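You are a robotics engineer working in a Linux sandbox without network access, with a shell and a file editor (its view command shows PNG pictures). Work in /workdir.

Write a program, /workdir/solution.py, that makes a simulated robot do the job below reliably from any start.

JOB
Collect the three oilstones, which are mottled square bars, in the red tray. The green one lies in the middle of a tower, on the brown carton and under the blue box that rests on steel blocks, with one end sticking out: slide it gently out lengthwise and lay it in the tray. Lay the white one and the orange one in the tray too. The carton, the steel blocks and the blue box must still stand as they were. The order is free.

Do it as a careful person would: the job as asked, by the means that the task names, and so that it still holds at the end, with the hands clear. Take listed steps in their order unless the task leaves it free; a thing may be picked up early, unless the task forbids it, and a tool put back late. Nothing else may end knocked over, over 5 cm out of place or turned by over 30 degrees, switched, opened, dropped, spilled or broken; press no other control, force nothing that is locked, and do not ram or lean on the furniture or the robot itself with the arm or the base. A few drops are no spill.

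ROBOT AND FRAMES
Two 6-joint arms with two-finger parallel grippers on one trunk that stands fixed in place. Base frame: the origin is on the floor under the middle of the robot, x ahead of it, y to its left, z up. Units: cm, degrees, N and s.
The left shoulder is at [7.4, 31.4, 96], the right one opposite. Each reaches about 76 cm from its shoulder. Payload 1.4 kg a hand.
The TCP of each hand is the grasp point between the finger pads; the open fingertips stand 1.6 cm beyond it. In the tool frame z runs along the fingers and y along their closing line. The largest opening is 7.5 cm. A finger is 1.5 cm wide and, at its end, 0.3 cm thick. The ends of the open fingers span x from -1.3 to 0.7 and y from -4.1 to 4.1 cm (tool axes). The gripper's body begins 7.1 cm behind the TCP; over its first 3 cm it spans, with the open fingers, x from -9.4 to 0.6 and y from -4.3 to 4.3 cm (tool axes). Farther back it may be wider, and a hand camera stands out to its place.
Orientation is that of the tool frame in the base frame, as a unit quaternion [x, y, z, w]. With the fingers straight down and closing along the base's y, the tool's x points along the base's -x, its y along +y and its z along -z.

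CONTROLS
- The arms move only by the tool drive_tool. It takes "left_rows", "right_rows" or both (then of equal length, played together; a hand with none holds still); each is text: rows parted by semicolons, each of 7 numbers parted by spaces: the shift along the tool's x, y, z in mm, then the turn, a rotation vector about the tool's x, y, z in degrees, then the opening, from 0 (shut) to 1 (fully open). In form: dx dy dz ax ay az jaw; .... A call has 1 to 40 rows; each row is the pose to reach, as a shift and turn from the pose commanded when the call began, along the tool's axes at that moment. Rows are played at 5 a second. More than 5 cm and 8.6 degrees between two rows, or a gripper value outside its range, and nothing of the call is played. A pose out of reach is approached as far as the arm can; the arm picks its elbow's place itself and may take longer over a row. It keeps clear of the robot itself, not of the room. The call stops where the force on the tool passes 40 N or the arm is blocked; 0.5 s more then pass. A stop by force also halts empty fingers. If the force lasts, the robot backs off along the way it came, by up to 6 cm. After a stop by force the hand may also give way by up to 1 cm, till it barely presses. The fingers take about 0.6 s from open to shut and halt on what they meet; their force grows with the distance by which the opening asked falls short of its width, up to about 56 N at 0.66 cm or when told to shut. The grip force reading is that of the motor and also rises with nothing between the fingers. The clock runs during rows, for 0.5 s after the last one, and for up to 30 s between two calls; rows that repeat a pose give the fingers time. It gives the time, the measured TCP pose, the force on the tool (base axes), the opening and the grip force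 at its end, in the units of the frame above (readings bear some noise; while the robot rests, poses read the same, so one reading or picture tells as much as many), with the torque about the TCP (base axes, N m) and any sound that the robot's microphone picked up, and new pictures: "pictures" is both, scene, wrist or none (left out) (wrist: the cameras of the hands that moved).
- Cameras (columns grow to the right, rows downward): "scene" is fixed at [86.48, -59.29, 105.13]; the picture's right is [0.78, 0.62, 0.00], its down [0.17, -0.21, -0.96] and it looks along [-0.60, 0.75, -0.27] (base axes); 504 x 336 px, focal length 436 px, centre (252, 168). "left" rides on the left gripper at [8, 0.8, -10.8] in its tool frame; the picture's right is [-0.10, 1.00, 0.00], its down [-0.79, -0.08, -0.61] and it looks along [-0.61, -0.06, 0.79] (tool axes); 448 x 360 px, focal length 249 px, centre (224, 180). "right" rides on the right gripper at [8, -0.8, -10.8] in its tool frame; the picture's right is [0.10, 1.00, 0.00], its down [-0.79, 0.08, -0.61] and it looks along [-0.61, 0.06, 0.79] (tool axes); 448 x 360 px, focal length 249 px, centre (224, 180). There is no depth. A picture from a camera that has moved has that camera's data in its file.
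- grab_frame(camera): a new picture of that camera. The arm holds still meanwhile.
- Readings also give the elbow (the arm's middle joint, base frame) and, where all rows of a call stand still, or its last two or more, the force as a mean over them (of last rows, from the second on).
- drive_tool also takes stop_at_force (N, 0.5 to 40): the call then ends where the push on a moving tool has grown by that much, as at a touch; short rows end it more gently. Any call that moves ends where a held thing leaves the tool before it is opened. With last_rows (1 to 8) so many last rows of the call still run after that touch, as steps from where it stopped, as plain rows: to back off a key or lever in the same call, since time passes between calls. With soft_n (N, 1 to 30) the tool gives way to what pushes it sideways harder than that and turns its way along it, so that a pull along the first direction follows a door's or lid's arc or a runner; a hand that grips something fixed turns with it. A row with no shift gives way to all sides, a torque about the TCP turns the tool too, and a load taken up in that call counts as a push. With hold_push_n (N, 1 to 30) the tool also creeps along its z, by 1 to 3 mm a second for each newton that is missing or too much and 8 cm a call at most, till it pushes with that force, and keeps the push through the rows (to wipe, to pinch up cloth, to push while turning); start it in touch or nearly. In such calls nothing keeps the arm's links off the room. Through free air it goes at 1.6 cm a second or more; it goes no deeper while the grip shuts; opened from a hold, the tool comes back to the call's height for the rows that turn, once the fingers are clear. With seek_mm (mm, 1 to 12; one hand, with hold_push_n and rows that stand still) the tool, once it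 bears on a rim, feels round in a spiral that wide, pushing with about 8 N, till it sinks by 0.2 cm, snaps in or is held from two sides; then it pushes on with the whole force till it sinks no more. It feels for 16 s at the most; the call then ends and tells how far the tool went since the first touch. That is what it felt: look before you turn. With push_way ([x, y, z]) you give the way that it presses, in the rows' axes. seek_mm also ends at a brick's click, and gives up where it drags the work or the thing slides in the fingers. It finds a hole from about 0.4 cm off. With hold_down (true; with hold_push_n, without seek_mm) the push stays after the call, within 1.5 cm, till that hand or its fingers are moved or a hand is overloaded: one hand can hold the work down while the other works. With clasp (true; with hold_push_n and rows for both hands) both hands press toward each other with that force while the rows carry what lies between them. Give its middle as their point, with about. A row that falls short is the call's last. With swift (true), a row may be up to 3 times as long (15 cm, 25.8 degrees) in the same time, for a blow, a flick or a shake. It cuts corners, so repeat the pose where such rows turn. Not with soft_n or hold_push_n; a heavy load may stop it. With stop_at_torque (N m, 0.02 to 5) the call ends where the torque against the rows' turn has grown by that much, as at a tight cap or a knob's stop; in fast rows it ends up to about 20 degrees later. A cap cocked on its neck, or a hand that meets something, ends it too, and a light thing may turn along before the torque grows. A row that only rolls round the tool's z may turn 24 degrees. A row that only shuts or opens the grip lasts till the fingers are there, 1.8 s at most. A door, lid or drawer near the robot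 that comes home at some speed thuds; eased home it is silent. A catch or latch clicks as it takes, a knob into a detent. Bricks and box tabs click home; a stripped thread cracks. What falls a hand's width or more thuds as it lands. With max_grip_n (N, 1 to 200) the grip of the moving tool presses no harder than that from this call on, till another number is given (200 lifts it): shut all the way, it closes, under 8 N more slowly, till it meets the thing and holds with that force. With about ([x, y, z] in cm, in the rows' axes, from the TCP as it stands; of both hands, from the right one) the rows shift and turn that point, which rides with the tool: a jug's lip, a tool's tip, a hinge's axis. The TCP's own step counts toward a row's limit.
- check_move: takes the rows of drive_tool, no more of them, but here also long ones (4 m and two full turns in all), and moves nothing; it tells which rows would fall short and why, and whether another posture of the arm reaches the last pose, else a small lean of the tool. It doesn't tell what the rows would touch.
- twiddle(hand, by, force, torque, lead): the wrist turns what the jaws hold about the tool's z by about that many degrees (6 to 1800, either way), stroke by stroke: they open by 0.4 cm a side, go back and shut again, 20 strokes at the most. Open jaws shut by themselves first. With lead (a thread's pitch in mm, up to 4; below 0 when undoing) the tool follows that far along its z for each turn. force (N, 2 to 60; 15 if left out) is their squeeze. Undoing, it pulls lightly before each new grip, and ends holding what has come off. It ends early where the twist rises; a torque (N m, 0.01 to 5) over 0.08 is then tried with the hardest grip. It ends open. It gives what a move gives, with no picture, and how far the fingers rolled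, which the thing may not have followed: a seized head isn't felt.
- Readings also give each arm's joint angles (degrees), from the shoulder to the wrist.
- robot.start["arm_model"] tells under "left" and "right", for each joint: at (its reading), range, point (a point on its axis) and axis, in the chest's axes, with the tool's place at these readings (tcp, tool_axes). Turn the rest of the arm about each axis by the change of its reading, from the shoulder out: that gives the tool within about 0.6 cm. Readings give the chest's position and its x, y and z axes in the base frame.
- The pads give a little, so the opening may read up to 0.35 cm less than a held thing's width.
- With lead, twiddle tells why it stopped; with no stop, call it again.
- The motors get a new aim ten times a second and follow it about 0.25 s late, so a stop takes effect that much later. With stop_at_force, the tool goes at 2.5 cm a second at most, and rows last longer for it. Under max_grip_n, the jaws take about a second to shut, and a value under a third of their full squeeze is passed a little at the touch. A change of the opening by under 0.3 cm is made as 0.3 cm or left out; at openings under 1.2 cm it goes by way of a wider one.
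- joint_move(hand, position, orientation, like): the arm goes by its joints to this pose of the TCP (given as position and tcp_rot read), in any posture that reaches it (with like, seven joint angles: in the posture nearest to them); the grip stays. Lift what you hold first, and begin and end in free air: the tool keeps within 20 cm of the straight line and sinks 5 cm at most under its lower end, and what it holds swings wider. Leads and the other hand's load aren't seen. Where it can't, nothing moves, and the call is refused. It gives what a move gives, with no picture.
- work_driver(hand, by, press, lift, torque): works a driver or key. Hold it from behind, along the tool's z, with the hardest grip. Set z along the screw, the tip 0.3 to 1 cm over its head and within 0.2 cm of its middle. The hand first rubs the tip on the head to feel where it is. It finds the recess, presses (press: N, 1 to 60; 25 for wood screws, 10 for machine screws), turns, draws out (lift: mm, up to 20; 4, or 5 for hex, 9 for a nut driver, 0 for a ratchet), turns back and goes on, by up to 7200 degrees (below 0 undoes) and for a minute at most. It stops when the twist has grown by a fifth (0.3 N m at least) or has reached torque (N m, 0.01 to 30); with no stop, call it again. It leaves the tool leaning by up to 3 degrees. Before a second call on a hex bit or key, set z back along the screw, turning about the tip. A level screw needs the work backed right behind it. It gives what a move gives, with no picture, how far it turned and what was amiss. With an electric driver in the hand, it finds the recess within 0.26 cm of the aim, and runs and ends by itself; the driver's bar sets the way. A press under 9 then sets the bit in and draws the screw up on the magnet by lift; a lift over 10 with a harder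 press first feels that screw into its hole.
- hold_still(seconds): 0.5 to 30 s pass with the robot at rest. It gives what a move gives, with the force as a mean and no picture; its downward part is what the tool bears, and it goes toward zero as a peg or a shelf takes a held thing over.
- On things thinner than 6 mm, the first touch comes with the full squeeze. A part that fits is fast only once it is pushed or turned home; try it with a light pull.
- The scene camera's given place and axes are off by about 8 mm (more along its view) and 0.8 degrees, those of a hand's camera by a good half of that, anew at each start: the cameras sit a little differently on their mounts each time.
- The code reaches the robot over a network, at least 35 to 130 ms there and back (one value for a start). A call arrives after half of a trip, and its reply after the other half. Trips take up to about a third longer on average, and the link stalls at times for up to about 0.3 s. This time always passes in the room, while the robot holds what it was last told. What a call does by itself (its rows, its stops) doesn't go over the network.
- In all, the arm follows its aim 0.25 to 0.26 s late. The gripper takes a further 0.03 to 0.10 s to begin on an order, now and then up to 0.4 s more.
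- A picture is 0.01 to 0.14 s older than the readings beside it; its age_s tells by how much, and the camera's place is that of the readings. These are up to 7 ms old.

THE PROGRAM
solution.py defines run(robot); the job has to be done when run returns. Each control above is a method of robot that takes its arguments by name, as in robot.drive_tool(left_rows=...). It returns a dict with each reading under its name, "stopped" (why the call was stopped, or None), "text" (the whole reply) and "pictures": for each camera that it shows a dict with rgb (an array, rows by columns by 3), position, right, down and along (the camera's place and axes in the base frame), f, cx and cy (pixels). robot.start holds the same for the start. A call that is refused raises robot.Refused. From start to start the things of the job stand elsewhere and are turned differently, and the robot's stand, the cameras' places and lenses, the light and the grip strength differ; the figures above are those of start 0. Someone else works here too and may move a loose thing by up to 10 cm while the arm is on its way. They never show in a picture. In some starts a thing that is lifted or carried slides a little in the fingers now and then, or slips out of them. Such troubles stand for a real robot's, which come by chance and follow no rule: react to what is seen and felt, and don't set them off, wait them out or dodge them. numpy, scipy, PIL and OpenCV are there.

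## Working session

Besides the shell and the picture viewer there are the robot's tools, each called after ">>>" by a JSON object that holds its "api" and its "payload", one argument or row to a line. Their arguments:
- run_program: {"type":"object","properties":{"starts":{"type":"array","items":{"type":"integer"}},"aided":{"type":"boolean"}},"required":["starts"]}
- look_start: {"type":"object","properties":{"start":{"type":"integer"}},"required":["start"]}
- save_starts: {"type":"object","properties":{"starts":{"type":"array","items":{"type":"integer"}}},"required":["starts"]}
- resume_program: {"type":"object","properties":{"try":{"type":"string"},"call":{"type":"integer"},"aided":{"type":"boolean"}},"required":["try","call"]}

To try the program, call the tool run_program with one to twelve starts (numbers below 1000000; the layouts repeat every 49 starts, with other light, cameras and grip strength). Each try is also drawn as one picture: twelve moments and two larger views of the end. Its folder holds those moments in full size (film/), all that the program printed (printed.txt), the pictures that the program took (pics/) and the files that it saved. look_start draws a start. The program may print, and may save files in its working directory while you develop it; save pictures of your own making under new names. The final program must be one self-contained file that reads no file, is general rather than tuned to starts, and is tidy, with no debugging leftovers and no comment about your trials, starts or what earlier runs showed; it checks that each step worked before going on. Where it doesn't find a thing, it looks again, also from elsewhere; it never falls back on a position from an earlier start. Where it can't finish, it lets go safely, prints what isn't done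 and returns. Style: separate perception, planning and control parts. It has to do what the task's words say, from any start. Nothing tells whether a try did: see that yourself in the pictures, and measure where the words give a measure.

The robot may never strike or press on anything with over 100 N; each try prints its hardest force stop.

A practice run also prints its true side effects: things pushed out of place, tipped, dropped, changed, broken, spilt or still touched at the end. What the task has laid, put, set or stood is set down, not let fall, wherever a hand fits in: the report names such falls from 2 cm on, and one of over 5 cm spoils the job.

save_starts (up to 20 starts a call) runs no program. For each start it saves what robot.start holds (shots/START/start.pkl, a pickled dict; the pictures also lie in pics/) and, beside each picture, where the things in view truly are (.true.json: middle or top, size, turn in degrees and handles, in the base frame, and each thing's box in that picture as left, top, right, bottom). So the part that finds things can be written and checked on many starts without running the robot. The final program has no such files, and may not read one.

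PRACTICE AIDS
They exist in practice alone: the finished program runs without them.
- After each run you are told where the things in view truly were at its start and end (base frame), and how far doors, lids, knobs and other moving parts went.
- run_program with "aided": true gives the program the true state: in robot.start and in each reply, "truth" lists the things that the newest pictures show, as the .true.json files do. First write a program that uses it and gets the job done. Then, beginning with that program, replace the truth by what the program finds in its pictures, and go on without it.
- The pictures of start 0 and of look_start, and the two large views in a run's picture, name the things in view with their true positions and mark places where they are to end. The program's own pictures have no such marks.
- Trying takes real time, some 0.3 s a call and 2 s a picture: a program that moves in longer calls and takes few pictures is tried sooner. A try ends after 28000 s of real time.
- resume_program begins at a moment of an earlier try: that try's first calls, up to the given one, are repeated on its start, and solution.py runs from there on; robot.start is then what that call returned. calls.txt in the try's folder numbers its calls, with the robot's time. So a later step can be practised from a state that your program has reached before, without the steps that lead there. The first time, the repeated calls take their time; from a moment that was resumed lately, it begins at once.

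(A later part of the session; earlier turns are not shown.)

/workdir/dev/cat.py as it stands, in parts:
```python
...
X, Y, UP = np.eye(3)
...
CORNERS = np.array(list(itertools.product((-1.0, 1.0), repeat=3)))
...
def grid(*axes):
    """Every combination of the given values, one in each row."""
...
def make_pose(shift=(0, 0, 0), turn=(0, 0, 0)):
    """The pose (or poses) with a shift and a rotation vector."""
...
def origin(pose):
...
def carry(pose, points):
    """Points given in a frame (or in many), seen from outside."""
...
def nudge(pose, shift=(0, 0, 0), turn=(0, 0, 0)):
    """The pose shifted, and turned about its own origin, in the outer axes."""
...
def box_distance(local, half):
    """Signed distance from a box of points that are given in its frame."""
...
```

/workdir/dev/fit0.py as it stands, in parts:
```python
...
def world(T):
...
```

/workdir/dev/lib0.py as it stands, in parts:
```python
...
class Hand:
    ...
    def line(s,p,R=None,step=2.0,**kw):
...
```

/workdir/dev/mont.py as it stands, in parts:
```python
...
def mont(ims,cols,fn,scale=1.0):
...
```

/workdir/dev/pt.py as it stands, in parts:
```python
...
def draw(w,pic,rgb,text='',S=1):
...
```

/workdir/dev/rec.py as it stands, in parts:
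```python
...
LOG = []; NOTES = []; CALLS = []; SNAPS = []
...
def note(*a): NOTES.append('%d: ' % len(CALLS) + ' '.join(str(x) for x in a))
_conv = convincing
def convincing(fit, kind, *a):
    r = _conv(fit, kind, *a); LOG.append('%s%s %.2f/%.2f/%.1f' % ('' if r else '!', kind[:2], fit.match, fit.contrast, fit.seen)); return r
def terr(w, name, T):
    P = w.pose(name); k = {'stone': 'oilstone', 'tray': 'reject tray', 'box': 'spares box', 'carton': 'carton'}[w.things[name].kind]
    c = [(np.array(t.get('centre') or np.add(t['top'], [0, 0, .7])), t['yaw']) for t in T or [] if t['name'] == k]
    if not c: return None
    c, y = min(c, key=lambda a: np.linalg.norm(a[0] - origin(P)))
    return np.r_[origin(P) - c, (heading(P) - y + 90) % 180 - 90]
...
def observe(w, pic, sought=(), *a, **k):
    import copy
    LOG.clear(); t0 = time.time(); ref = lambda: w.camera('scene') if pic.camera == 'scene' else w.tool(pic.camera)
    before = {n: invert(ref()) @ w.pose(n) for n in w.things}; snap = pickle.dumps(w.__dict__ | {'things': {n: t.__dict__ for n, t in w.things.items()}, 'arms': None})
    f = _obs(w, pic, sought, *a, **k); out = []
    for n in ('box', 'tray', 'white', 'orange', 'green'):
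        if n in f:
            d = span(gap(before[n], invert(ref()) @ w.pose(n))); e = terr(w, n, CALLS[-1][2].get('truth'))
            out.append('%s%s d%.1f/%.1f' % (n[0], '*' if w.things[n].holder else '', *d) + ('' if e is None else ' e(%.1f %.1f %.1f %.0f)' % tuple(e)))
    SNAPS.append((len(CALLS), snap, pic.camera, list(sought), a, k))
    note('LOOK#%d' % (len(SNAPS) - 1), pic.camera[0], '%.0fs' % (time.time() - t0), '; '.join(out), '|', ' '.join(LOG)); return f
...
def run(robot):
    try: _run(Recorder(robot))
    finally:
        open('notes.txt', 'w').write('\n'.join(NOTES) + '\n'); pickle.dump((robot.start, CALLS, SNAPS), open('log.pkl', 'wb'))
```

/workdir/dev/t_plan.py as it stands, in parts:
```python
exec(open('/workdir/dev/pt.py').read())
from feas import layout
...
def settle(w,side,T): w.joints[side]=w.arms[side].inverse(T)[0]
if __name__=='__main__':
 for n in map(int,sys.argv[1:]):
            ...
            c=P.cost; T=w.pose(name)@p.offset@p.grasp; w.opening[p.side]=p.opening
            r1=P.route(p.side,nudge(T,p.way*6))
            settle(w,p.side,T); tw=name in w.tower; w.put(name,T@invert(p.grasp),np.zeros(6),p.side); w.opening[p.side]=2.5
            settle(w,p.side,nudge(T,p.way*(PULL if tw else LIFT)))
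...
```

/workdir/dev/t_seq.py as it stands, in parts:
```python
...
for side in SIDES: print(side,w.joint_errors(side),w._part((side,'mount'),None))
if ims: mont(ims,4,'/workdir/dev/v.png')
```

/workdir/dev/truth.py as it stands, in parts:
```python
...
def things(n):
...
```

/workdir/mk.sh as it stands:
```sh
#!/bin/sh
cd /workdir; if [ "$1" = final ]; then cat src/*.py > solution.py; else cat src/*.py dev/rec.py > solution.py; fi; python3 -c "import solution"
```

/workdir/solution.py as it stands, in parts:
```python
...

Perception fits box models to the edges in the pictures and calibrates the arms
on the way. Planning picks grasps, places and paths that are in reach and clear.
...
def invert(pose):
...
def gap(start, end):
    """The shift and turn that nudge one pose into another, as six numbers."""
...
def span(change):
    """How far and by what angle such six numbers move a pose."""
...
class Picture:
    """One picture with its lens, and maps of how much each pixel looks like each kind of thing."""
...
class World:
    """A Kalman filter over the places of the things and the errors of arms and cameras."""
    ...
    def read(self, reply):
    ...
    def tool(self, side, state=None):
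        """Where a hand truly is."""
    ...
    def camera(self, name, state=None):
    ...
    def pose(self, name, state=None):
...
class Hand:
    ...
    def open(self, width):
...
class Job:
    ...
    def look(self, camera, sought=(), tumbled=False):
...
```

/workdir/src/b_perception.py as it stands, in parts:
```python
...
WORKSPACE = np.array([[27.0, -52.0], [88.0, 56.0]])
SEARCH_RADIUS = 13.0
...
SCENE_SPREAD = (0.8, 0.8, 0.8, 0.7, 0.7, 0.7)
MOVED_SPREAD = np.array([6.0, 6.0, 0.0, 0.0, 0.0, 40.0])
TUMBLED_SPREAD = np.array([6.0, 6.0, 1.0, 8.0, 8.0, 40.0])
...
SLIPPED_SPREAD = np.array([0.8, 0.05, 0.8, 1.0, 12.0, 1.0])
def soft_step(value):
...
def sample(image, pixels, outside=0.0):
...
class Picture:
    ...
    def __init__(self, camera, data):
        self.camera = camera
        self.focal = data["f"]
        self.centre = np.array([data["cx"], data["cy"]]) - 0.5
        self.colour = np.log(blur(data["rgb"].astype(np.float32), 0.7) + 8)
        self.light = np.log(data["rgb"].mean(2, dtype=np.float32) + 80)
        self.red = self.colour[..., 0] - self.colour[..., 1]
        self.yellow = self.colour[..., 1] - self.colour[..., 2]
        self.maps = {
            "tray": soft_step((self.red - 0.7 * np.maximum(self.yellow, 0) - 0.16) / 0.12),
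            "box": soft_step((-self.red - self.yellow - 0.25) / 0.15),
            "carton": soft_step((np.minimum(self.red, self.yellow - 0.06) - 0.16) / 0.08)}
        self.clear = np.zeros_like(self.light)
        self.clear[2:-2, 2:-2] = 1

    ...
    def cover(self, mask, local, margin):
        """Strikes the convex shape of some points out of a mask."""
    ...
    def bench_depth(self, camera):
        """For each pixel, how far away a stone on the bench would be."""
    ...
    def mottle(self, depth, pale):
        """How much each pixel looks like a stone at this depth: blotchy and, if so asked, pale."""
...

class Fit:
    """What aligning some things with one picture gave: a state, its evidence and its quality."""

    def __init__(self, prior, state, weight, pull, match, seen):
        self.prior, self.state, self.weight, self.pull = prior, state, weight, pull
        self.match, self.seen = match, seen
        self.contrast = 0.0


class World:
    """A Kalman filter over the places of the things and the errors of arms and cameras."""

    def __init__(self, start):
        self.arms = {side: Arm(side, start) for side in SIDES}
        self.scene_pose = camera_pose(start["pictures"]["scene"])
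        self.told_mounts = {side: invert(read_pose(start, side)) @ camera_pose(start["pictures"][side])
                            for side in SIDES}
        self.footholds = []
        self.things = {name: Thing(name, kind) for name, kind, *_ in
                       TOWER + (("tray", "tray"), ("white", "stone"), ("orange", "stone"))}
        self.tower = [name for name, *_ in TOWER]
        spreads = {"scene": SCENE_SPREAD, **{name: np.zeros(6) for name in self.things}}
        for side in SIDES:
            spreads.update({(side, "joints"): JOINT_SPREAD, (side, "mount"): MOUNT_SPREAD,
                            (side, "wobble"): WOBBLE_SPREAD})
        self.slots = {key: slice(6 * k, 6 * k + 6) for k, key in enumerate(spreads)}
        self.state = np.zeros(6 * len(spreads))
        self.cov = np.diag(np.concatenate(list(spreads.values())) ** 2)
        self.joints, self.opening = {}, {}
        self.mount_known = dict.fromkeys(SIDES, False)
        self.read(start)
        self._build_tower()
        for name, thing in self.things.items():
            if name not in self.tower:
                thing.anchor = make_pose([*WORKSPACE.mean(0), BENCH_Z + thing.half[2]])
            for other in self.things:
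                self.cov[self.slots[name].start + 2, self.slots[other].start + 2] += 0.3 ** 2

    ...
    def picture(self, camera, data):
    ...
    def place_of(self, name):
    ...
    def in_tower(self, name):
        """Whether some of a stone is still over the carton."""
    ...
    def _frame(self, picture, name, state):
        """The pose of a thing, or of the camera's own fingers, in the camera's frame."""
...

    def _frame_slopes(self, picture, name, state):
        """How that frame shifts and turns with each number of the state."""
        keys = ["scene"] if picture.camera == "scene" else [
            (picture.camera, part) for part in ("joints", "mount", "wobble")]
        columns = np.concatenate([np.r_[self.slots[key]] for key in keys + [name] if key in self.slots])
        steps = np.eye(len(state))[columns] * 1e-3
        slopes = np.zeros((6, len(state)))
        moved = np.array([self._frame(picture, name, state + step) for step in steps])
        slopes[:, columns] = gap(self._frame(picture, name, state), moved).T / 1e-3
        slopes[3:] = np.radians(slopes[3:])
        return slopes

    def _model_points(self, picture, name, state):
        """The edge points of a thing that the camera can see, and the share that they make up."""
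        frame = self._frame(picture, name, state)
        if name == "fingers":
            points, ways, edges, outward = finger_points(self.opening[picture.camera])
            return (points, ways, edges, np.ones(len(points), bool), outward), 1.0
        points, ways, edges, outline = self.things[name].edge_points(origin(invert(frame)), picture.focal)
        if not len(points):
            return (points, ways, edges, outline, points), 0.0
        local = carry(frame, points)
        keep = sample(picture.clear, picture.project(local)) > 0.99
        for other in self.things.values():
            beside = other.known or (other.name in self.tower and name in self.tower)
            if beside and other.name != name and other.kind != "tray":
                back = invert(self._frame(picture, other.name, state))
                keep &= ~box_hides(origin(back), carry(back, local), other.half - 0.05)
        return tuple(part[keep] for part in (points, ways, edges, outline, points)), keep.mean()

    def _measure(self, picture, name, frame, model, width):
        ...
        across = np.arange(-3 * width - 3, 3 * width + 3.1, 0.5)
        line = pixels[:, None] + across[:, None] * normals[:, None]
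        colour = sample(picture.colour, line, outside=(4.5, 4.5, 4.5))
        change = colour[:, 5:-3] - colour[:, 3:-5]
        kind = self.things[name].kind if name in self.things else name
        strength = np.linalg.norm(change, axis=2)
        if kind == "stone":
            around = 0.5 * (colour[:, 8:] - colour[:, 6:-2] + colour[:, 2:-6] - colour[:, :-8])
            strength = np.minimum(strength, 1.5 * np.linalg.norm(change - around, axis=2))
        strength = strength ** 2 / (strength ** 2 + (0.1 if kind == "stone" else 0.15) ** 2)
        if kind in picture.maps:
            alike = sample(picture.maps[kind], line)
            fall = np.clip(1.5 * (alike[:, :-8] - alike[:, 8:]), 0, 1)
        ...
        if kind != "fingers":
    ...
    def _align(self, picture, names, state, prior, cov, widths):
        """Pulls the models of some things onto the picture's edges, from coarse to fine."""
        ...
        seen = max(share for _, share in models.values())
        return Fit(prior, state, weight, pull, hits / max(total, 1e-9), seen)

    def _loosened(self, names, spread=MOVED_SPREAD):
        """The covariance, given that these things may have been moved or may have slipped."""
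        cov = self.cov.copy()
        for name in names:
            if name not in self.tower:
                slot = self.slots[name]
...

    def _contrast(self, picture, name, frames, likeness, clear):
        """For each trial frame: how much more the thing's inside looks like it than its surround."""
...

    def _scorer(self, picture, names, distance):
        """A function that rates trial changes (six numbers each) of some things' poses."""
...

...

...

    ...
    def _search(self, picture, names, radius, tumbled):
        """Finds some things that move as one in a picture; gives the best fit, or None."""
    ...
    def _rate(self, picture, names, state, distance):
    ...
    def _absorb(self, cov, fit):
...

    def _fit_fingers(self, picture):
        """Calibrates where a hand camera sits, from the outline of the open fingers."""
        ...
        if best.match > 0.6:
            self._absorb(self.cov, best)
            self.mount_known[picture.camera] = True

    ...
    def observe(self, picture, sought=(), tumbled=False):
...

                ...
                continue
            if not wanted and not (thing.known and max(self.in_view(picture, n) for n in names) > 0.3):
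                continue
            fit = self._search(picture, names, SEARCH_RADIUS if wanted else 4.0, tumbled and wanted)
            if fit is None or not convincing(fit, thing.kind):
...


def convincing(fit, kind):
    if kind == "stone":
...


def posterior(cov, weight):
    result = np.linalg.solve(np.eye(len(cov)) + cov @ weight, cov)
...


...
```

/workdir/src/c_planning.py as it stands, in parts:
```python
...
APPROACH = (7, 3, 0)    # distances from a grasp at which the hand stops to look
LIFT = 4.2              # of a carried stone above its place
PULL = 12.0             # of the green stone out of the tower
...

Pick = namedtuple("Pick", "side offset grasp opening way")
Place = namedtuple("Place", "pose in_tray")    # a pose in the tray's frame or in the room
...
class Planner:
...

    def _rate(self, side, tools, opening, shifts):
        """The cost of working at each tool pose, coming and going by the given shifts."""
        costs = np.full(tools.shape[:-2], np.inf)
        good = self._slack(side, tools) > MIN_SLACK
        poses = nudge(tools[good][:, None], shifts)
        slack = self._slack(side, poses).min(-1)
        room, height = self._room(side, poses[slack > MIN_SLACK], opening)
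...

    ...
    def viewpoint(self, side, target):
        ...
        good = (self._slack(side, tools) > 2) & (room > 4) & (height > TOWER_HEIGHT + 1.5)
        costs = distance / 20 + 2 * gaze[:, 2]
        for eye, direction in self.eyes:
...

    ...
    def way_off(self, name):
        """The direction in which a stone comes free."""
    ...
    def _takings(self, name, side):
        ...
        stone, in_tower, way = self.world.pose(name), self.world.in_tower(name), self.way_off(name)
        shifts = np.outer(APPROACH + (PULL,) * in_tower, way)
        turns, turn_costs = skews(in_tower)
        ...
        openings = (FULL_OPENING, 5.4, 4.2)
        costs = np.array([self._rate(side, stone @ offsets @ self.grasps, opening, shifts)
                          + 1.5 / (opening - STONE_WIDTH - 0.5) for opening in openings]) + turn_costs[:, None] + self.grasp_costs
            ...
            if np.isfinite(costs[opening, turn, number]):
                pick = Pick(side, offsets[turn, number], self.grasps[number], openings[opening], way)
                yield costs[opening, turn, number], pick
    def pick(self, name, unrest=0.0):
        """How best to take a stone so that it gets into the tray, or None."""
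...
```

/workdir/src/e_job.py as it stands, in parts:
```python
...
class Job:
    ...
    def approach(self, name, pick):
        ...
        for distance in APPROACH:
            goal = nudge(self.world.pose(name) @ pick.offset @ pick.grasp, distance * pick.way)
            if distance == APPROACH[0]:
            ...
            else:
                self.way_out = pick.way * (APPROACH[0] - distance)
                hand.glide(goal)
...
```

```bash
cd /workdir
cut -c1-230 runs/009_start2/notes.txt | head -70
cat > dev/look.py <<'E'
# usage: look.py RUN k k k : redo these looks from their recorded belief with the present code, and draw them
exec(open('/workdir/dev/pt.py').read())
import os
def load(run):
    return pickle.load(open('/workdir/runs/%s/log.pkl'%run,'rb'))
def restore(start,snap):
    w=World(start); d=pickle.loads(snap); th=d.pop('things'); d.pop('arms'); w.__dict__.update(d)
    for n,t in th.items(): w.things[n].__dict__.update(t)
    return w
def redo(L,k):
    start,CALLS,SNAPS=L; c,snap,cam,sought,a,kw=SNAPS[k]; w=restore(start,snap); d=CALLS[c-1][2]['pictures'][cam]
    pic=Picture(cam,d); LOG.clear(); ref=lambda: w.camera('scene') if cam=='scene' else w.tool(cam)
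    before={n:invert(ref())@w.pose(n) for n in w.things}
    f=w.observe(pic,sought,*a,**kw); T=CALLS[c-1][2].get('truth')
    txt='; '.join('%s%s d%.1f/%.1f'%(n[0],'*' if w.things[n].holder else '',*span(gap(before[n],invert(ref())@w.pose(n))))+(' e(%.1f %.1f %.1f %.0f)'%tuple(terr(w,n,T)) if T else '') for n in ('box','tray','white','orange','green') if n in f)
    return w,pic,d,txt
if __name__=='__main__':
    ims=[]
    for a in sys.argv[1:]:
        if '_' in a: L=load(a); continue
        w,pic,d,txt=redo(L,int(a)); print(a,txt,'|',' '.join(LOG)); ims.append(draw(w,pic,d['rgb'],a))
    mont(ims,min(4,len(ims)),'/workdir/dev/v.png')
E
```

```text
1: LOOK#0 s 1s b d31.9/0.9 e(-2.1 2.1 -0.2 0); t d15.7/18.8 e(-1.3 1.5 -0.3 0); g d31.8/0.9 e(-2.0 2.1 -0.1 0) | ca 0.57/0.34/1.0 tr 0.57/0.54/1.0
5: LOOK#1 l 3s t d2.9/1.9 e(-0.1 -0.5 -0.3 0); w d14.0/46.5 e(-0.3 -0.2 -0.1 0) | tr 0.82/0.71/0.7 st 0.82/0.78/1.0 !st 0.36/0.34/0.5
7: LOOK#2 l 2s o d37.0/33.0 e(24.2 9.7 -10.0 -57) | !ca 0.22/0.19/0.9 st 0.82/0.23/0.5
9: LOOK#3 l 1s t d0.7/0.8 e(0.4 -0.6 -0.3 1); w d0.7/0.8 e(0.1 -0.3 -0.0 0) | tr 0.77/0.82/1.0 st 0.88/0.60/0.8
12: LOOK#4 r 2s b d0.8/1.9 e(0.1 0.1 -0.2 -0); t d0.9/1.8 e(0.5 -0.5 -0.2 1); w d0.4/1.8 e(0.2 -0.3 0.0 1); g d0.5/1.9 e(0.2 0.1 -0.1 -0) | ca 0.54/0.31/0.5 tr 0.75/0.76/0.3 st 0.87/0.80/1.0 !st 0.24/0.01/0.9
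14: LOOK#5 r 1s t d1.3/1.4 e(0.7 -0.1 -0.2 0) | tr 0.62/0.88/1.0
16: LOOK#6 r 0s t d0.5/0.6 e(0.7 0.1 -0.2 0) | tr 0.59/0.86/0.8
16: PICK white L s-0 t24 cost 5.2
18: settle [ 0.1   0.04  0.2  -0.01 -0.09  0.13]
19: LOOK#7 l 1s t d1.2/0.3 e(0.7 -0.7 -0.3 -0); w d0.7/0.3 e(0.8 0.0 -0.1 0) | tr 0.77/0.67/0.8 st 0.78/0.66/0.8
20: settle [-0.06  0.02  0.07 -0.1  -0.03  0.03]
21: LOOK#8 l 1s t d0.2/0.2 e(0.8 -0.8 -0.3 -0); w d0.1/0.2 e(0.8 -0.1 -0.0 -0) | tr 0.80/0.51/0.7 st 0.75/0.63/1.0
24: settle [-0.03  0.09  0.03  0.12 -0.   -0.16]
25: LOOK#9 l 1s t d0.5/1.4 e(0.8 -1.3 -0.4 -2); w d0.1/0.1 e(0.9 -0.1 -0.1 -0) | tr 0.68/0.53/0.4 st 0.67/0.55/1.0
26: settle [-0.07  0.07 -0.09 -0.    0.15 -0.  ]
30: SHUT 2.46
32: LOOK#10 l 1s t d0.4/1.1 e(0.9 -1.1 -0.4 -1); w* d0.1/0.2 e(0.9 -0.1 -0.1 -0) | tr 0.70/0.50/0.6 st 0.77/0.51/0.5
32: PLACES white (True, array([-1.  ,  4.  ,  0.55, -0.  , -0.  , -0.  ])) cost 2.9
35: settle [-0.12  0.08 -0.34 -0.08  0.45  0.03]
36: LOOK#11 l 1s t d1.2/0.8 e(1.0 -0.1 -0.4 -0); w* d0.0/0.3 e(1.2 -0.1 -0.2 0) | tr 0.81/0.69/0.5 st 0.75/0.62/0.5
37: settle [-0.18  0.14  0.02  0.43  0.5  -0.09]
38: LOOK#12 l 1s t d0.1/0.1 e(1.0 -0.1 -0.4 0); w* d0.0/0.4 e(1.3 -0.0 -0.5 1) | tr 0.81/0.62/0.4 st 0.87/0.64/0.5
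43: LOOK#13 l 1s t d0.2/0.3 e(1.1 -0.1 -0.4 0); w d0.2/0.8 e(1.4 -0.2 -0.4 0) | tr 0.88/0.79/0.6 st 0.85/0.71/0.7
43: PICK orange L s4 t45 g20 cost 9.4
46: settle [ 0.09 -0.22  0.13 -0.22 -0.19 -0.26]
47: LOOK#14 l 1s  | !st 0.42/0.00/0.3
47: SETBACK the orange stone is not where it was
49: LOOK#15 l 2s b d0.4/1.0 e(0.8 0.3 -0.4 0); g d0.4/0.8 e(0.8 0.3 -0.3 -0) | ca 0.60/0.09/0.8 !st 0.36/0.12/0.5
51: LOOK#16 l 1s b d0.2/0.3 e(0.7 0.4 -0.3 0); g d0.3/0.3 e(0.8 0.4 -0.3 -0) | ca 0.74/0.42/0.8 !st 0.22/0.09/1.0
53: LOOK#17 l 2s b d0.3/0.4 e(0.8 0.2 -0.4 0); t d0.7/0.6 e(0.8 -0.1 -0.4 0); g d0.3/0.4 e(0.9 0.2 -0.3 0) | ca 0.70/0.47/0.7 tr 0.91/0.43/0.4 !st 0.88/0.00/0.4 !st 0.20/0.22/1.0
55: LOOK#18 l 2s b d0.1/0.3 e(0.8 0.2 -0.4 0); g d0.1/0.3 e(0.9 0.2 -0.3 0) | ca 0.78/0.14/0.5 !st 0.30/0.07/1.0
58: LOOK#19 r 3s t d0.4/0.3 e(1.0 -0.2 -0.5 0); w d0.2/0.4 e(1.0 -0.3 -0.4 1); o d27.8/10.1 e(1.1 -0.3 -0.4 1) | tr 0.54/0.87/0.8 st 0.93/0.55/0.8 st 0.79/0.67/0.5
58: PICK orange R s-0 t-0 cost 5.2
60: settle [ 0.04 -0.03 -0.18  0.18  0.03 -0.14]
61: LOOK#20 r 1s t d2.6/90.8 e(3.4 0.5 -0.5 89); o d6.1/0.9 e(-1.3 -0.0 -0.2 -0) | tr 0.51/0.67/0.4 st 0.76/0.40/0.6
61: SETBACK the orange stone is not where it was
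61: PICK white L s-0 t33 cost 6.9
66: settle [-0.04  0.23 -0.3   0.36  0.38  0.22]
67: LOOK#21 l 2s t d2.5/89.0 e(1.0 -0.3 -0.5 0); w d0.4/0.5 e(1.1 -0.3 -0.4 1) | tr 0.90/0.80/0.6 st 0.89/0.74/0.8 !st 0.31/0.35/0.7
69: settle [ 0.06  0.03 -0.14  0.15 -0.07  0.03]
70: LOOK#22 l 2s t d0.1/0.2 e(1.0 -0.4 -0.5 0); w d0.1/0.2 e(1.1 -0.4 -0.4 1); o d4.2/55.6 e(6.4 -1.5 -0.2 -56) | tr 0.85/0.74/0.5 st 0.78/0.76/0.9 st 0.55/0.66/0.6
75: settle [ 0.44 -0.1   1.24  0.2  -1.21  0.4 ]
75: SETBACK the left hand did not get to the white stone
76: PICK orange R s4 t-10 cost 6.2
78: settle [-0.04 -0.05  0.01 -0.14  0.16  0.03]
79: LOOK#23 r 1s o d5.8/57.9 e(0.7 -0.5 -0.2 2) | st 0.73/0.57/0.6
79: SETBACK the orange stone is not where it was
79: PICK green R s-5 t-10 r-90 cost 11.3
81: settle [-0.12 -0.22 -0.23 -0.5   0.39  0.25]
82: LOOK#24 r 0s b d0.5/0.4 e(0.9 0.3 -0.4 1); g d0.5/0.4 e(1.0 0.2 -0.4 0) | ca 0.34/0.00/0.3
84: settle [ 0.09  0.03 -0.15 -0.11  0.24  0.17]
85: LOOK#25 r 1s b d0.3/0.5 e(0.9 0.3 -0.5 0); g d0.3/0.6 e(1.0 0.2 -0.4 0) | ca 0.38/0.00/0.5
90: settle [ 0.03 -0.11 -0.15 -0.16  0.04 -0.21]
91: LOOK#26 r 1s b d0.2/0.3 e(0.9 0.3 -0.5 0); g d0.2/0.3 e(1.0 0.3 -0.4 0) | ca 0.37/0.21/0.7
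95: settle [ 0.03 -0.12 -0.3  -0.5   0.15 -0.25]
99: SHUT 2.46
100: LOOK#27 r 1s  | !st 0.36/0.52/0.3
101: settle [ 0.07  0.16  0.18 -0.15  0.14  0.28]
103: settle [-0.05  0.17  0.   -0.02 -0.09  0.6 ]
104: settle [-0.1   0.14  0.06  0.63 -0.32  0.06]
106: settle [-0.06  0.07  0.08  0.05  0.23  0.57]
108: settle [-0.08  0.15  0.07  0.19 -0.11  0.55]
109: settle [-0.1   0.21  0.01  0.34 -0.07  0.72]
110: settle [-0.04  0.2   0.05 -0.22  0.15  0.75]
111: settle [-0.06  0.22 -0.01 -0.06  0.19  0.92]
114: settle [ 0.03  0.04 -0.74 -1.86  1.23  0.29]
115: LOOK#28 r 1s  | !st 0.44/0.48/0.3
115: PLACES green (True, array([  1.  ,   4.  ,   0.78, -12.  ,   0.  ,  -0.  ])) cost 5.3
118: settle [ 0.27 -0.06 -0.38  0.09 -0.7  -0.07]
119: LOOK#29 r 2s t d0.6/0.6 e(0.7 -0.5 -0.5 0); w d0.6/0.7 e(0.9 -0.4 -0.4 0); g* d1.2/2.7 e(1.5 -0.7 -0.2 -1) | tr 0.70/0.76/0.4 st 0.87/0.59/0.7 st 0.84/0.69/0.4
```

```bash
cd /workdir && export OMP_NUM_THREADS=1 OPENBLAS_NUM_THREADS=1; python3 dev/look.py 009_start2 2 5 7 9 10 11 24 26 27 28 29 30
```

```text
2 o d37.0/33.0 e(24.2 9.7 -10.0 -57) | !ca 0.22/0.19/0.9 st 0.82/0.23/0.5
5 t d1.3/1.4 e(0.7 -0.1 -0.2 0) | tr 0.62/0.88/1.0
7 t d1.2/0.3 e(0.7 -0.7 -0.3 -0); w d0.7/0.3 e(0.8 0.0 -0.1 0) | tr 0.77/0.67/0.8 st 0.78/0.66/0.8
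9 t d0.5/1.4 e(0.8 -1.3 -0.4 -2); w d0.1/0.1 e(0.9 -0.1 -0.1 -0) | tr 0.68/0.53/0.4 st 0.67/0.55/1.0
10 t d0.4/1.1 e(0.9 -1.1 -0.4 -1); w* d0.1/0.2 e(0.9 -0.1 -0.1 -0) | tr 0.70/0.50/0.6 st 0.77/0.51/0.5
11 t d1.2/0.8 e(1.0 -0.1 -0.4 -0); w* d0.0/0.3 e(1.2 -0.1 -0.2 0) | tr 0.81/0.69/0.5 st 0.75/0.62/0.5
24 b d0.5/0.4 e(0.9 0.3 -0.4 1); g d0.5/0.4 e(1.0 0.2 -0.4 0) | ca 0.34/0.00/0.3
26 b d0.2/0.3 e(0.9 0.3 -0.5 0); g d0.2/0.3 e(1.0 0.3 -0.4 0) | ca 0.37/0.21/0.7
27  | !st 0.36/0.52/0.3
28  | !st 0.44/0.48/0.3
29 t d0.6/0.6 e(0.7 -0.5 -0.5 0); w d0.6/0.7 e(0.9 -0.4 -0.4 0); g* d1.2/2.7 e(1.5 -0.7 -0.2 -1) | tr 0.70/0.76/0.4 st 0.87/0.59/0.7 st 0.84/0.69/0.4
30 t d0.2/0.4 e(0.7 -0.6 -0.5 -0); w d0.2/0.4 e(0.8 -0.5 -0.4 0); g* d0.2/1.4 e(1.6 -0.9 -0.2 0) | tr 0.69/0.64/0.4 st 0.93/0.52/0.7 st 0.78/0.74/0.5
```

View /workdir/dev/v.png

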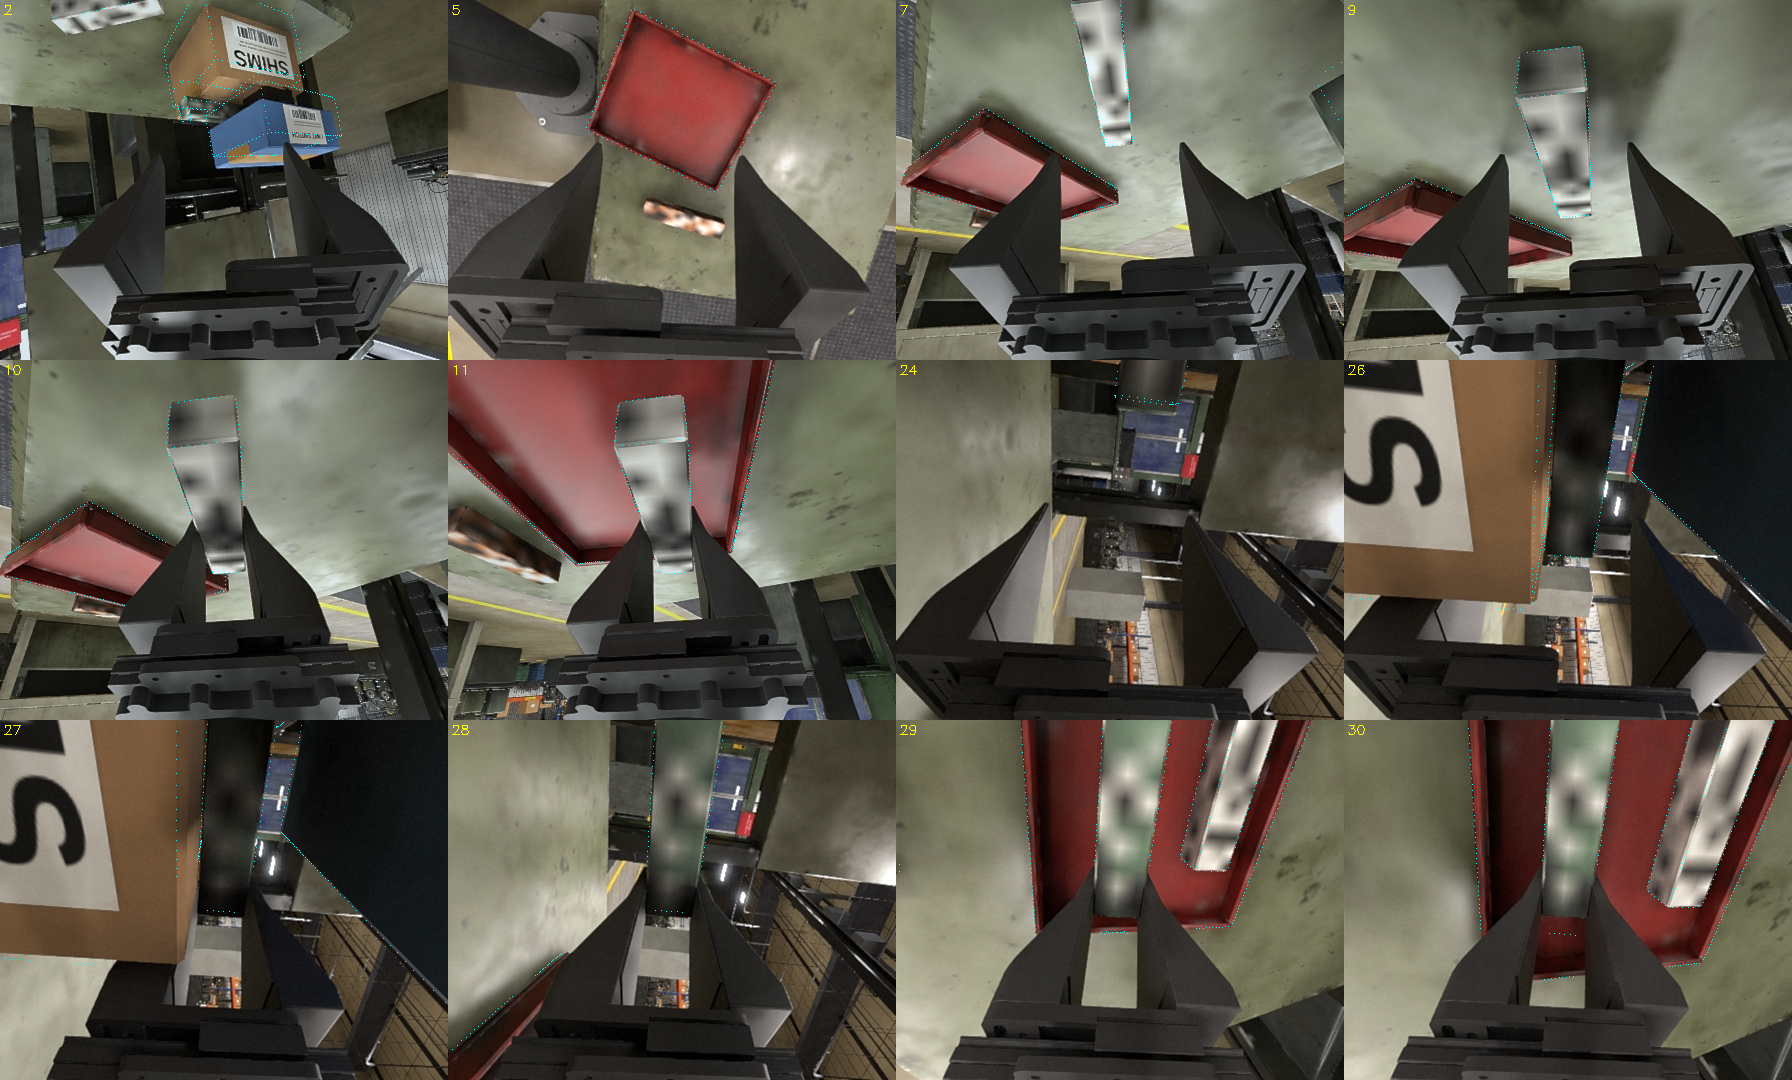

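```bash
cd /workdir && python3 - <<'E'
p='/workdir/src/b_perception.py'; s=open(p).read()
a=s.index('class Fit:'); b=s.index('class World:')
s=s[:a]+'''class Fit:
    """What aligning some things with one picture gave: a new belief and how well it is borne out."""

    def __init__(self, prior, cov, weight, pull, match, seen):
        self.cov = posterior(cov, weight)
        change = self.cov @ pull
        self.state = prior + change
        self.surprise = change @ (pull - weight @ change)
        self.match, self.seen = match, seen
        self.contrast, self.moved = 0.0, False

    def merit(self):
        return ((self.match - 0.35 + self.contrast) * np.sqrt(self.seen)
                - self.surprise / 200 - 0.12 * self.moved)


'''+s[b:]
s=s.replace("return Fit(prior, state, weight, pull, hits","return Fit(prior, cov, weight, pull, hits")
a=s.index('    def _frame_slopes('); b=s.index('    def _model_points(')
s=s[:a]+'''    def _frame_slopes(self, picture, name, state):
        """How that frame shifts and turns with each number of the state."""
        moved = self._frame(picture, name, state + 1e-3 * np.eye(len(state)))
        slopes = gap(self._frame(picture, name, state), moved).T / 1e-3
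        return np.vstack([slopes[:3], np.radians(slopes[3:])])

'''+s[b:]
s=s.replace('''            strength = np.minimum(strength, 1.5 * np.linalg.norm(change - around, axis=2))
''','''            strength = np.minimum(strength, 1.5 * np.linalg.norm(change - around, axis=2))
            strength *= 1 - sample(picture.deep_red, line[:, :-8])
''')
s=s.replace('''        self.clear = np.zeros_like(self.light)
''','''        self.deep_red = soft_step((self.red - np.maximum(self.yellow, 0) - 0.35) / 0.1)
        self.clear = np.zeros_like(self.light)
''')
a=s.index('    def _loosened('); b=s.index('    def _contrast(')
s=s[:a]+s[b:]
a=s.index('    def _scorer('); b=s.index('    def _fit_fingers(')
s=s[:a]+'''    def _scorer(self, picture, names):
        """A function that tells, for trial states, how well some things stand out where they would be."""
        first, clear = self.things[names[0]], picture.clear.copy()
        if first.kind == "stone":
            for other in self.things.values():
                if other.known and other is not first and other.kind != "tray" and not first.holder:
                    corners = carry(self._frame(picture, other.name, None), CORNERS * other.half)
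                    if corners[:, 2].max() > 1:
                        picture.cover(clear, corners, 1)
            depth = 12.0 if first.holder else picture.bench_depth(self.camera(picture.camera))
            maps = {first.name: picture.mottle(depth, first.name != "green")}
        else:
            maps = {name: picture.maps[name] for name in names if name in picture.maps}
        return lambda states: np.mean([self._contrast(picture, name, self._frame(picture, name, states),
                                                      likeness, clear) for name, likeness in maps.items()], 0)

    def _moves(self, thing, tumbled):
        """How a thing may have moved: coarse trials, the size of their steps, and the spread."""
        if thing.holder:
            shifts = np.arange(-2, 2.1, 0.5)
            return (grid(shifts, (0,), shifts, (0,), np.arange(-48, 49, 6), (0,)),
                    np.array([0.25, 0, 0.25, 0, 3, 0]), SLIPPED_SPREAD)
        step = 1.3 if thing.kind == "stone" else 2.0
        low, high = WORKSPACE - self.place_of(thing.name)[:2]
        if thing.known:
            low, high = np.maximum(low, -SEARCH_RADIUS), np.minimum(high, SEARCH_RADIUS)
        turns = np.arange(-30, 31, 15) if thing.known and not tumbled else np.arange(-90, 90, 15)
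        spread = TUMBLED_SPREAD if tumbled and thing.kind == "stone" else MOVED_SPREAD
        if thing.name in self.tower:
            turns, spread = (0,), np.zeros(6)
        moves = grid(np.arange(low[0], high[0], step), np.arange(low[1], high[1], step), (0,), (0,), (0,), turns)
        return moves, np.array([step / 2, step / 2, 0, 0, 0, 7 * (len(turns) > 1)]), spread

    def _guesses(self, names, score, tumbled):
        """Where some things may be if they have moved: states to start from, and their covariance."""
        thing = self.things[names[0]]
        moves, steps, spread = self._moves(thing, tumbled)
        into_state = sum(np.eye(len(self.state))[self.slots[name]] for name in names)
        rough, guesses = score(self.state + moves @ into_state), []
        while rough.max() > 0.1 and len(guesses) < (4 if thing.kind == "stone" else 2):
            best = moves[rough.argmax()]
            apart = np.abs(moves - best)
            apart[:, 5] = np.minimum(apart[:, 5], 180 - apart[:, 5])
            rough[(apart <= 4.1 * steps).all(1)] = 0
            for scale in (1, 0.6, 0.35):
                near = best + self.random.normal(size=(120, 6)) * steps * scale
                best = near[np.argsort(score(self.state + near @ into_state))[-8:]].mean(0)
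            guesses.append(self.state + best @ into_state)
        return guesses, self.cov + np.diag(spread ** 2 @ into_state)

    def _overlaps(self, name, state):
        """Whether a stone would lie inside another thing."""
        axis = carry(self.pose(name, state), np.outer(np.linspace(-5, 5, 9), X))
        return any(box_distance(carry(invert(self.pose(other.name, state)), axis), other.half).min() < 0.2
                   for other in self.things.values()
                   if other.known and other.name != name and other.kind != "tray")

    def _find(self, picture, names, sought, tumbled):
        """The best fit for some things that move as one, or None; sought ones may have moved."""
        thing, score = self.things[names[0]], self._scorer(picture, names)
        distance = np.linalg.norm(origin(self._frame(picture, thing.name, None)))
        coarse = np.clip((0.35 if thing.kind == "stone" else 0.5) * picture.focal / distance, 1.5, 5)
        widths = [*np.geomspace(coarse, 1, 7), 1, 1]
        fits = []
        if thing.known:
            states = self.random.multivariate_normal(self.state, self.cov, 400, method="eigh")
            for state in (self.state, states[np.argsort(score(states))[-10:]].mean(0)):
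                fits.append(self._align(picture, names, state, self.state, self.cov, widths))
        if sought and not (thing.known and thing.name in self.tower):
            guesses, cov = self._guesses(names, score, tumbled)
            for state in [self.state] * thing.known + guesses:
                fits.append(self._align(picture, names, state, self.state if thing.known else state, cov, widths))
                fits[-1].moved = True
        for fit in fits:
            fit.contrast = score(fit.state[None])[0]
        fits = [fit for fit in fits if convincing(fit, thing)
                and not (fit.moved and thing.kind == "stone" and self._overlaps(thing.name, fit.state))]
        return max(fits, key=Fit.merit, default=None)

'''+s[b:]
s=s.replace("            self._absorb(self.cov, best)\n","            self.state, self.cov = best.state, best.cov\n")
a=s.index('            fit = self._search('); b=s.index('            for name in names:\n                if not self.things[name].known and')
s=s[:a]+'''            fit = self._find(picture, names, wanted, tumbled)
            if fit is None:
                continue
            self.state, self.cov = fit.state, fit.cov
'''+s[b:]
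a=s.index('def convincing('); b=s.index('def posterior(')
s=s[:a]+'''def convincing(fit, thing):
    """Whether a fit may be believed; a new place takes more proof than the known one."""
    if not fit.moved:
        return fit.seen > 0.2 and fit.match > (0.45 if thing.kind != "carton" else 0.3) and fit.surprise < 40
    if thing.kind == "stone":
        return fit.seen > (0.25 if thing.holder else 0.4) and fit.match > 0.5 and fit.contrast > 0.35
    return fit.seen > 0.3 and fit.match > (0.45 if thing.kind != "carton" else 0.3) and fit.contrast > 0.2


'''+s[b:]
s=s.replace("        self.footholds = []\n","        self.footholds = []\n        self.random = np.random.default_rng(0)\n")
s=s.replace("for n in names) > 0.3","for n in names) > 0.2")
s=s.replace("MOVED_SPREAD = np.array([6.0, 6.0, 0.0, 0.0, 0.0, 40.0])","MOVED_SPREAD = np.array([6.0, 6.0, 0.0, 0.0, 0.0, 25.0])")
open(p,'w').write(s)

p='/workdir/src/c_planning.py'; s=open(p).read()
s=s.replace('''    def _rate(self, side, tools, opening, shifts):
        """The cost of working at each tool pose, coming and going by the given shifts."""''','''    def _rate(self, side, tools, opening, shifts, backs=()):
        """The cost of working at each tool pose, with shifts in the room and steps back from it."""''')
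s=s.replace('''        poses = nudge(tools[good][:, None], shifts)
''','''        poses = tools[good][:, None]
        poses = np.concatenate([nudge(poses, shifts), poses @ make_pose(np.outer(backs, -UP))], 1)
''')
s=s.replace("shifts = np.outer(APPROACH + (PULL,) * in_tower, way)","shifts = np.outer((PULL / 2, PULL) if in_tower else (LIFT,), way)")
s=s.replace("self.grasps, opening, shifts)","self.grasps, opening, shifts, APPROACH)")
s=s.replace("openings[opening], way)","openings[opening])").replace("grasp opening way","grasp opening")
s=s.replace("costs = distance / 20 + 2 * gaze[:, 2]","costs = distance / 25 + 3 * gaze[:, 2]")
open(p,'w').write(s)

p='/workdir/src/e_job.py'; s=open(p).read()
s=s.replace("goal = nudge(self.world.pose(name) @ pick.offset @ pick.grasp, distance * pick.way)","goal = self.world.pose(name) @ pick.offset @ pick.grasp @ make_pose(-distance * UP)")
s=s.replace("self.way_out = pick.way * (APPROACH[0] - distance)","self.way_out = goal[:3, 2] * (distance - APPROACH[0])")
open(p,'w').write(s)

p='/workdir/dev/rec.py'; s=open(p).read()
a=s.index('_conv = convincing'); b=s.index('def terr')
s=s[:a]+'''_find = World._find; _conv = convincing; FITS = []; EVENTS = []
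def convincing(fit, thing):
    FITS.append(fit); return _conv(fit, thing)
def find(w, pic, names, *a):
    FITS.clear(); r = _find(w, pic, names, *a); f = r or max(FITS, key=Fit.merit, default=None)
    if f: LOG.append('%s%s%s %.2f/%.2f/%.1f/%.0f' % ('' if r else '!', names[0][0], '+' if f.moved else '', f.match, f.contrast, f.seen, f.surprise))
    return r
World._find = find
def event(name, make):
    f = getattr(World, name)
    def g(w, *a):
        EVENTS.append((name, *make(w, *a))); return f(w, *a)
    setattr(World, name, g)
event('read', lambda w, r: ({k: v for k, v in r.items() if k != 'pictures'},))
event('grip', lambda w, n, side, pose: (n, side, invert(w.pose(n)) @ pose))
event('release', lambda w, n: (n,)); event('forget', lambda w, n: (n,))
'''+s[b:]
s=s.replace("    SNAPS.append(","    EVENTS.append(('look', len(SNAPS)))\n    SNAPS.append(").replace("(robot.start, CALLS, SNAPS)","(robot.start, CALLS, SNAPS, EVENTS)")
open(p,'w').write(s)

p='/workdir/dev/pt.py'; s=open(p).read()
a=s.index('LOG=[]')
s=s[:a]+'''LOG=[]; FITS=[]; _find=World._find; _conv=convincing
def convincing(fit,thing):
    FITS.append(fit); return _conv(fit,thing)
def find(w,pic,names,*a):
    FITS.clear(); r=_find(w,pic,names,*a); f=r or max(FITS,key=Fit.merit,default=None)
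    if f: LOG.append('%s%s%s %.2f/%.2f/%.1f/%.0f'%('' if r else '!',names[0][0],'+' if f.moved else '',f.match,f.contrast,f.seen,f.surprise))
    return r
World._find=find
'''
open(p,'w').write(s)
p='/workdir/dev/look.py'; s=open(p).read()
s=s.replace("start,CALLS,SNAPS=L;","start,CALLS,SNAPS=L[:3];")
open(p,'w').write(s)
p='/workdir/dev/t_plan.py'; s=open(p).read()
s=s.replace("nudge(T,p.way*6)","T@make_pose(-7*UP)").replace("tw=name in w.tower;","tw=w.in_tower(name); way=P.way_off(name);").replace("p.way*","way*")
open(p,'w').write(s)
E
export OMP_NUM_THREADS=1 OPENBLAS_NUM_THREADS=1; python3 dev/look.py 009_start2 1 2 5 7 9 10 11 19 20 24 26 27 28 29 30; python3 dev/t_seq.py 2
```

```text
1 t d2.8/1.6 e(-0.3 -0.2 -0.4 0); w d13.8/46.5 e(-0.3 -0.0 -0.1 0) | t 0.80/0.73/0.7/7 w+ 0.84/0.79/1.0/0 !o+ 0.36/0.35/0.4/0
2 b d2.0/1.1 e(0.4 0.4 -0.1 0); g d2.0/1.1 e(0.4 0.4 -0.0 -0) | c 0.73/0.34/0.9/10 !w 0.43/0.54/0.6/0 !o+ 0.73/0.14/0.5/0
5 t d1.2/1.4 e(0.7 -0.1 -0.2 0) | t 0.63/0.88/1.0/5
7 t d0.8/0.3 e(1.0 -0.2 -0.3 -0); w d0.8/0.2 e(0.9 0.0 -0.0 0) | t 0.70/0.67/0.8/12 w 0.78/0.67/0.8/2
9 t d0.2/0.1 e(0.9 -0.9 -0.3 -0); w d0.2/0.1 e(0.9 -0.1 -0.1 -0) | t 0.64/0.55/0.4/3 w 0.68/0.55/1.0/2
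10 t d0.2/0.5 e(0.8 -1.2 -0.4 -1); w* d0.1/0.2 e(0.9 -0.1 -0.0 -0) | t 0.67/0.51/0.6/2 w 0.77/0.51/0.5/0
11 t d1.1/0.9 e(1.1 -0.1 -0.4 -0); w* d0.0/0.1 e(1.2 -0.1 -0.2 0) | t+ 0.82/0.69/0.5/9 w 0.77/0.64/0.5/0
19 t d0.4/0.3 e(0.9 -0.2 -0.5 0); w d0.2/0.4 e(1.1 -0.3 -0.4 0); o d27.8/10.3 e(1.1 -0.3 -0.3 1) | t 0.53/0.87/0.8/2 w 0.90/0.56/0.8/2 o+ 0.77/0.67/0.5/0
20 t d0.3/0.2 e(0.9 -0.3 -0.5 0); o d6.1/1.0 e(-1.4 0.2 -0.2 -0) | t 0.51/0.65/0.4/3 !w 0.86/0.00/0.2/1 o+ 0.77/0.39/0.6/1
24 b d0.5/0.2 e(0.9 0.2 -0.4 0); g d0.5/0.2 e(0.9 0.1 -0.4 0) | c 0.67/0.00/0.3/2
26 b d0.2/0.3 e(0.9 0.3 -0.5 0); g d0.2/0.3 e(1.0 0.3 -0.4 0) | c 0.37/0.22/0.7/4
27 g* d0.4/1.3 e(1.3 0.2 -0.4 -1) | g 0.87/0.14/0.5/2
28 g* d0.3/0.7 e(1.5 -0.0 -0.4 -1) | g 0.82/-0.04/0.5/1
29 t d0.6/0.6 e(0.7 -0.5 -0.5 -0); w d0.6/0.7 e(0.9 -0.4 -0.4 0); g* d0.3/0.6 e(0.6 -0.5 -0.2 -0) | t 0.68/0.76/0.4/9 w 0.88/0.59/0.7/1 g 0.85/0.60/0.5/2
30 t d0.2/0.2 e(0.7 -0.6 -0.5 -0); w d0.2/0.3 e(0.9 -0.5 -0.4 0); g* d0.1/0.5 e(1.5 -0.8 -0.2 -0) | t 0.66/0.64/0.4/4 w 0.93/0.52/0.7/1 g 0.74/0.74/0.5/0
0 over r 2.2s g d1.8/2.2 e2.0/0.2; t d0.9/2.0 e0.9/1.3; w d15.0/48.6 e1.5/1.1 | c 0.49/0.27/0.4/1 t 0.59/0.87/0.8/3 w+ 0.85/0.61/1.0/0 !o+ 0.30/0.59/0.3/0
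1 over r 1.0s t d0.4/0.6 e0.6/1.2; o d27.2/8.8 e0.2/1.1 | t 0.61/0.79/0.8/1 o+ 0.78/0.71/1.0/0
2 over r 0.8s g d0.5/1.3 e1.0/0.3; t d0.9/1.1 e0.4/0.9; w d0.7/1.2 e0.4/1.1; o d1.2/1.2 e0.8/1.0 | c 0.49/0.29/0.5/4 t 0.58/0.88/0.9/2 w 0.85/0.62/0.9/1 o 0.75/0.69/0.7/0
3 over r 0.3s t d0.6/0.7 e0.5/0.9; o d0.5/0.7 e0.9/1.0 | t 0.81/0.68/0.6/4 o 0.81/0.52/1.0/0
4 over r 0.6s g d0.2/0.4 e1.1/0.4; t d0.2/0.4 e0.5/0.9; w d0.2/0.4 e0.5/1.2; o d0.2/0.4 e0.9/0.9 | c 0.60/0.23/0.3/1 t 0.74/0.78/0.7/1 w 0.80/0.65/1.0/0 o 0.81/0.48/0.8/0
5 over r 0.4s t d0.1/0.3 e0.6/0.8; w d0.2/0.3 e0.6/1.2; o d0.1/0.3 e1.0/0.8 | t 0.78/0.84/0.9/1 w 0.69/0.52/0.6/1 o 0.80/0.54/0.4/0
6 stone14 r 0.7s t d0.3/0.2 e0.5/0.7; o d0.3/0.2 e0.8/0.7 | t 0.58/0.80/0.5/1 !w 0.00/0.00/0.0/0 o 0.66/0.54/1.0/1
7 stone8 r 0.3s t d0.1/0.1 e0.5/0.7; o d0.1/0.1 e0.8/0.7 | t 0.56/0.74/0.4/1 o 0.73/0.53/1.0/1
8 stone4 r 0.3s t d0.1/0.1 e0.6/0.7 | t 0.52/0.64/0.3/1 !o 0.05/0.25/1.0/0
9 stone14 r 0.7s t d0.2/0.1 e0.6/0.7 | t 0.56/0.73/0.4/1 !w 0.00/0.00/0.0/0 !o+ 0.20/0.26/0.7/0
10 stone8 r 0.3s t d0.1/0.2 e0.6/0.7 | t 0.50/0.59/0.4/1 !o 0.01/0.23/0.9/0
11 stone4 r 0.3s  | !t 0.42/0.58/0.3/1 !o 0.02/0.25/1.0/0
12 tray r 0.3s t d0.3/0.5 e0.6/0.8; w d0.4/0.4 e0.6/1.1 | t 0.71/0.81/0.6/3 w 0.78/0.54/0.6/2
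13 tray r 0.3s t d0.4/0.2 e0.7/0.7; w d0.4/0.2 e0.6/1.2 | t 0.60/0.80/0.5/6 w 0.83/0.47/1.0/0
14 over l 0.6s g d0.6/1.9 e0.8/0.0 | c 0.76/0.51/0.7/4
15 over l 0.4s t d0.3/0.7 e0.7/0.5; w d0.4/0.8 e0.6/0.8 | t 0.76/0.80/0.9/2 w 0.73/0.73/1.0/0 !o 0.28/0.11/1.0/0
16 over l 0.6s g d0.3/0.4 e0.6/0.2; t d0.6/0.4 e0.8/0.4; w d0.5/0.4 e0.7/0.7 | c 0.52/0.24/0.5/1 t 0.90/0.00/0.3/6 w 0.75/0.62/1.0/0
17 over l 0.4s t d0.2/0.1 e0.8/0.4; w d0.2/0.1 e0.7/0.7 | t 0.75/0.86/1.0/1 w 0.73/0.65/0.4/0 !o 0.25/0.10/1.0/0
18 over l 0.5s g d0.1/0.2 e0.6/0.2; w d0.1/0.1 e0.7/0.7 | c 0.59/0.31/0.6/1 w 0.79/0.68/1.0/1
19 over l 0.3s t d0.4/0.4 e0.8/0.4 | t 0.84/0.88/1.0/3 !o 0.19/0.08/1.0/0
20 tray l 0.3s t d0.9/0.4 e1.0/0.2 | t 0.84/0.81/0.5/19 !o 0.17/-0.02/0.8/1
21 tower10 l 0.6s g d0.2/0.3 e0.7/0.3; t d0.1/0.2 e1.0/0.3; w d0.2/0.2 e0.9/0.6 | c 0.70/0.22/0.4/2 t 0.82/0.32/0.3/0 w 0.78/0.77/1.0/1
22 tower10 l 0.6s g d0.0/0.2 e0.7/0.4; t d0.1/0.3 e1.0/0.3; w d0.0/0.3 e0.9/0.6 | c 0.61/0.14/0.3/1 t 0.82/0.00/0.2/0 w 0.79/0.73/1.0/0
23 tower10 l 0.3s t d0.1/0.1 e1.0/0.3; w d0.1/0.1 e0.9/0.6 | t 0.85/0.00/0.3/0 w 0.79/0.69/0.9/1
left [-0.57 -0.1  -0.32 -0.59 -1.37 -1.47] [ 0.05  0.17 -0.49 -0.02  0.24  0.43]
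right [ 0.28 -0.7   0.19 -0.76  2.17 -1.28] [-0.65  0.13  0.9   0.07  0.16 -0.24]
```

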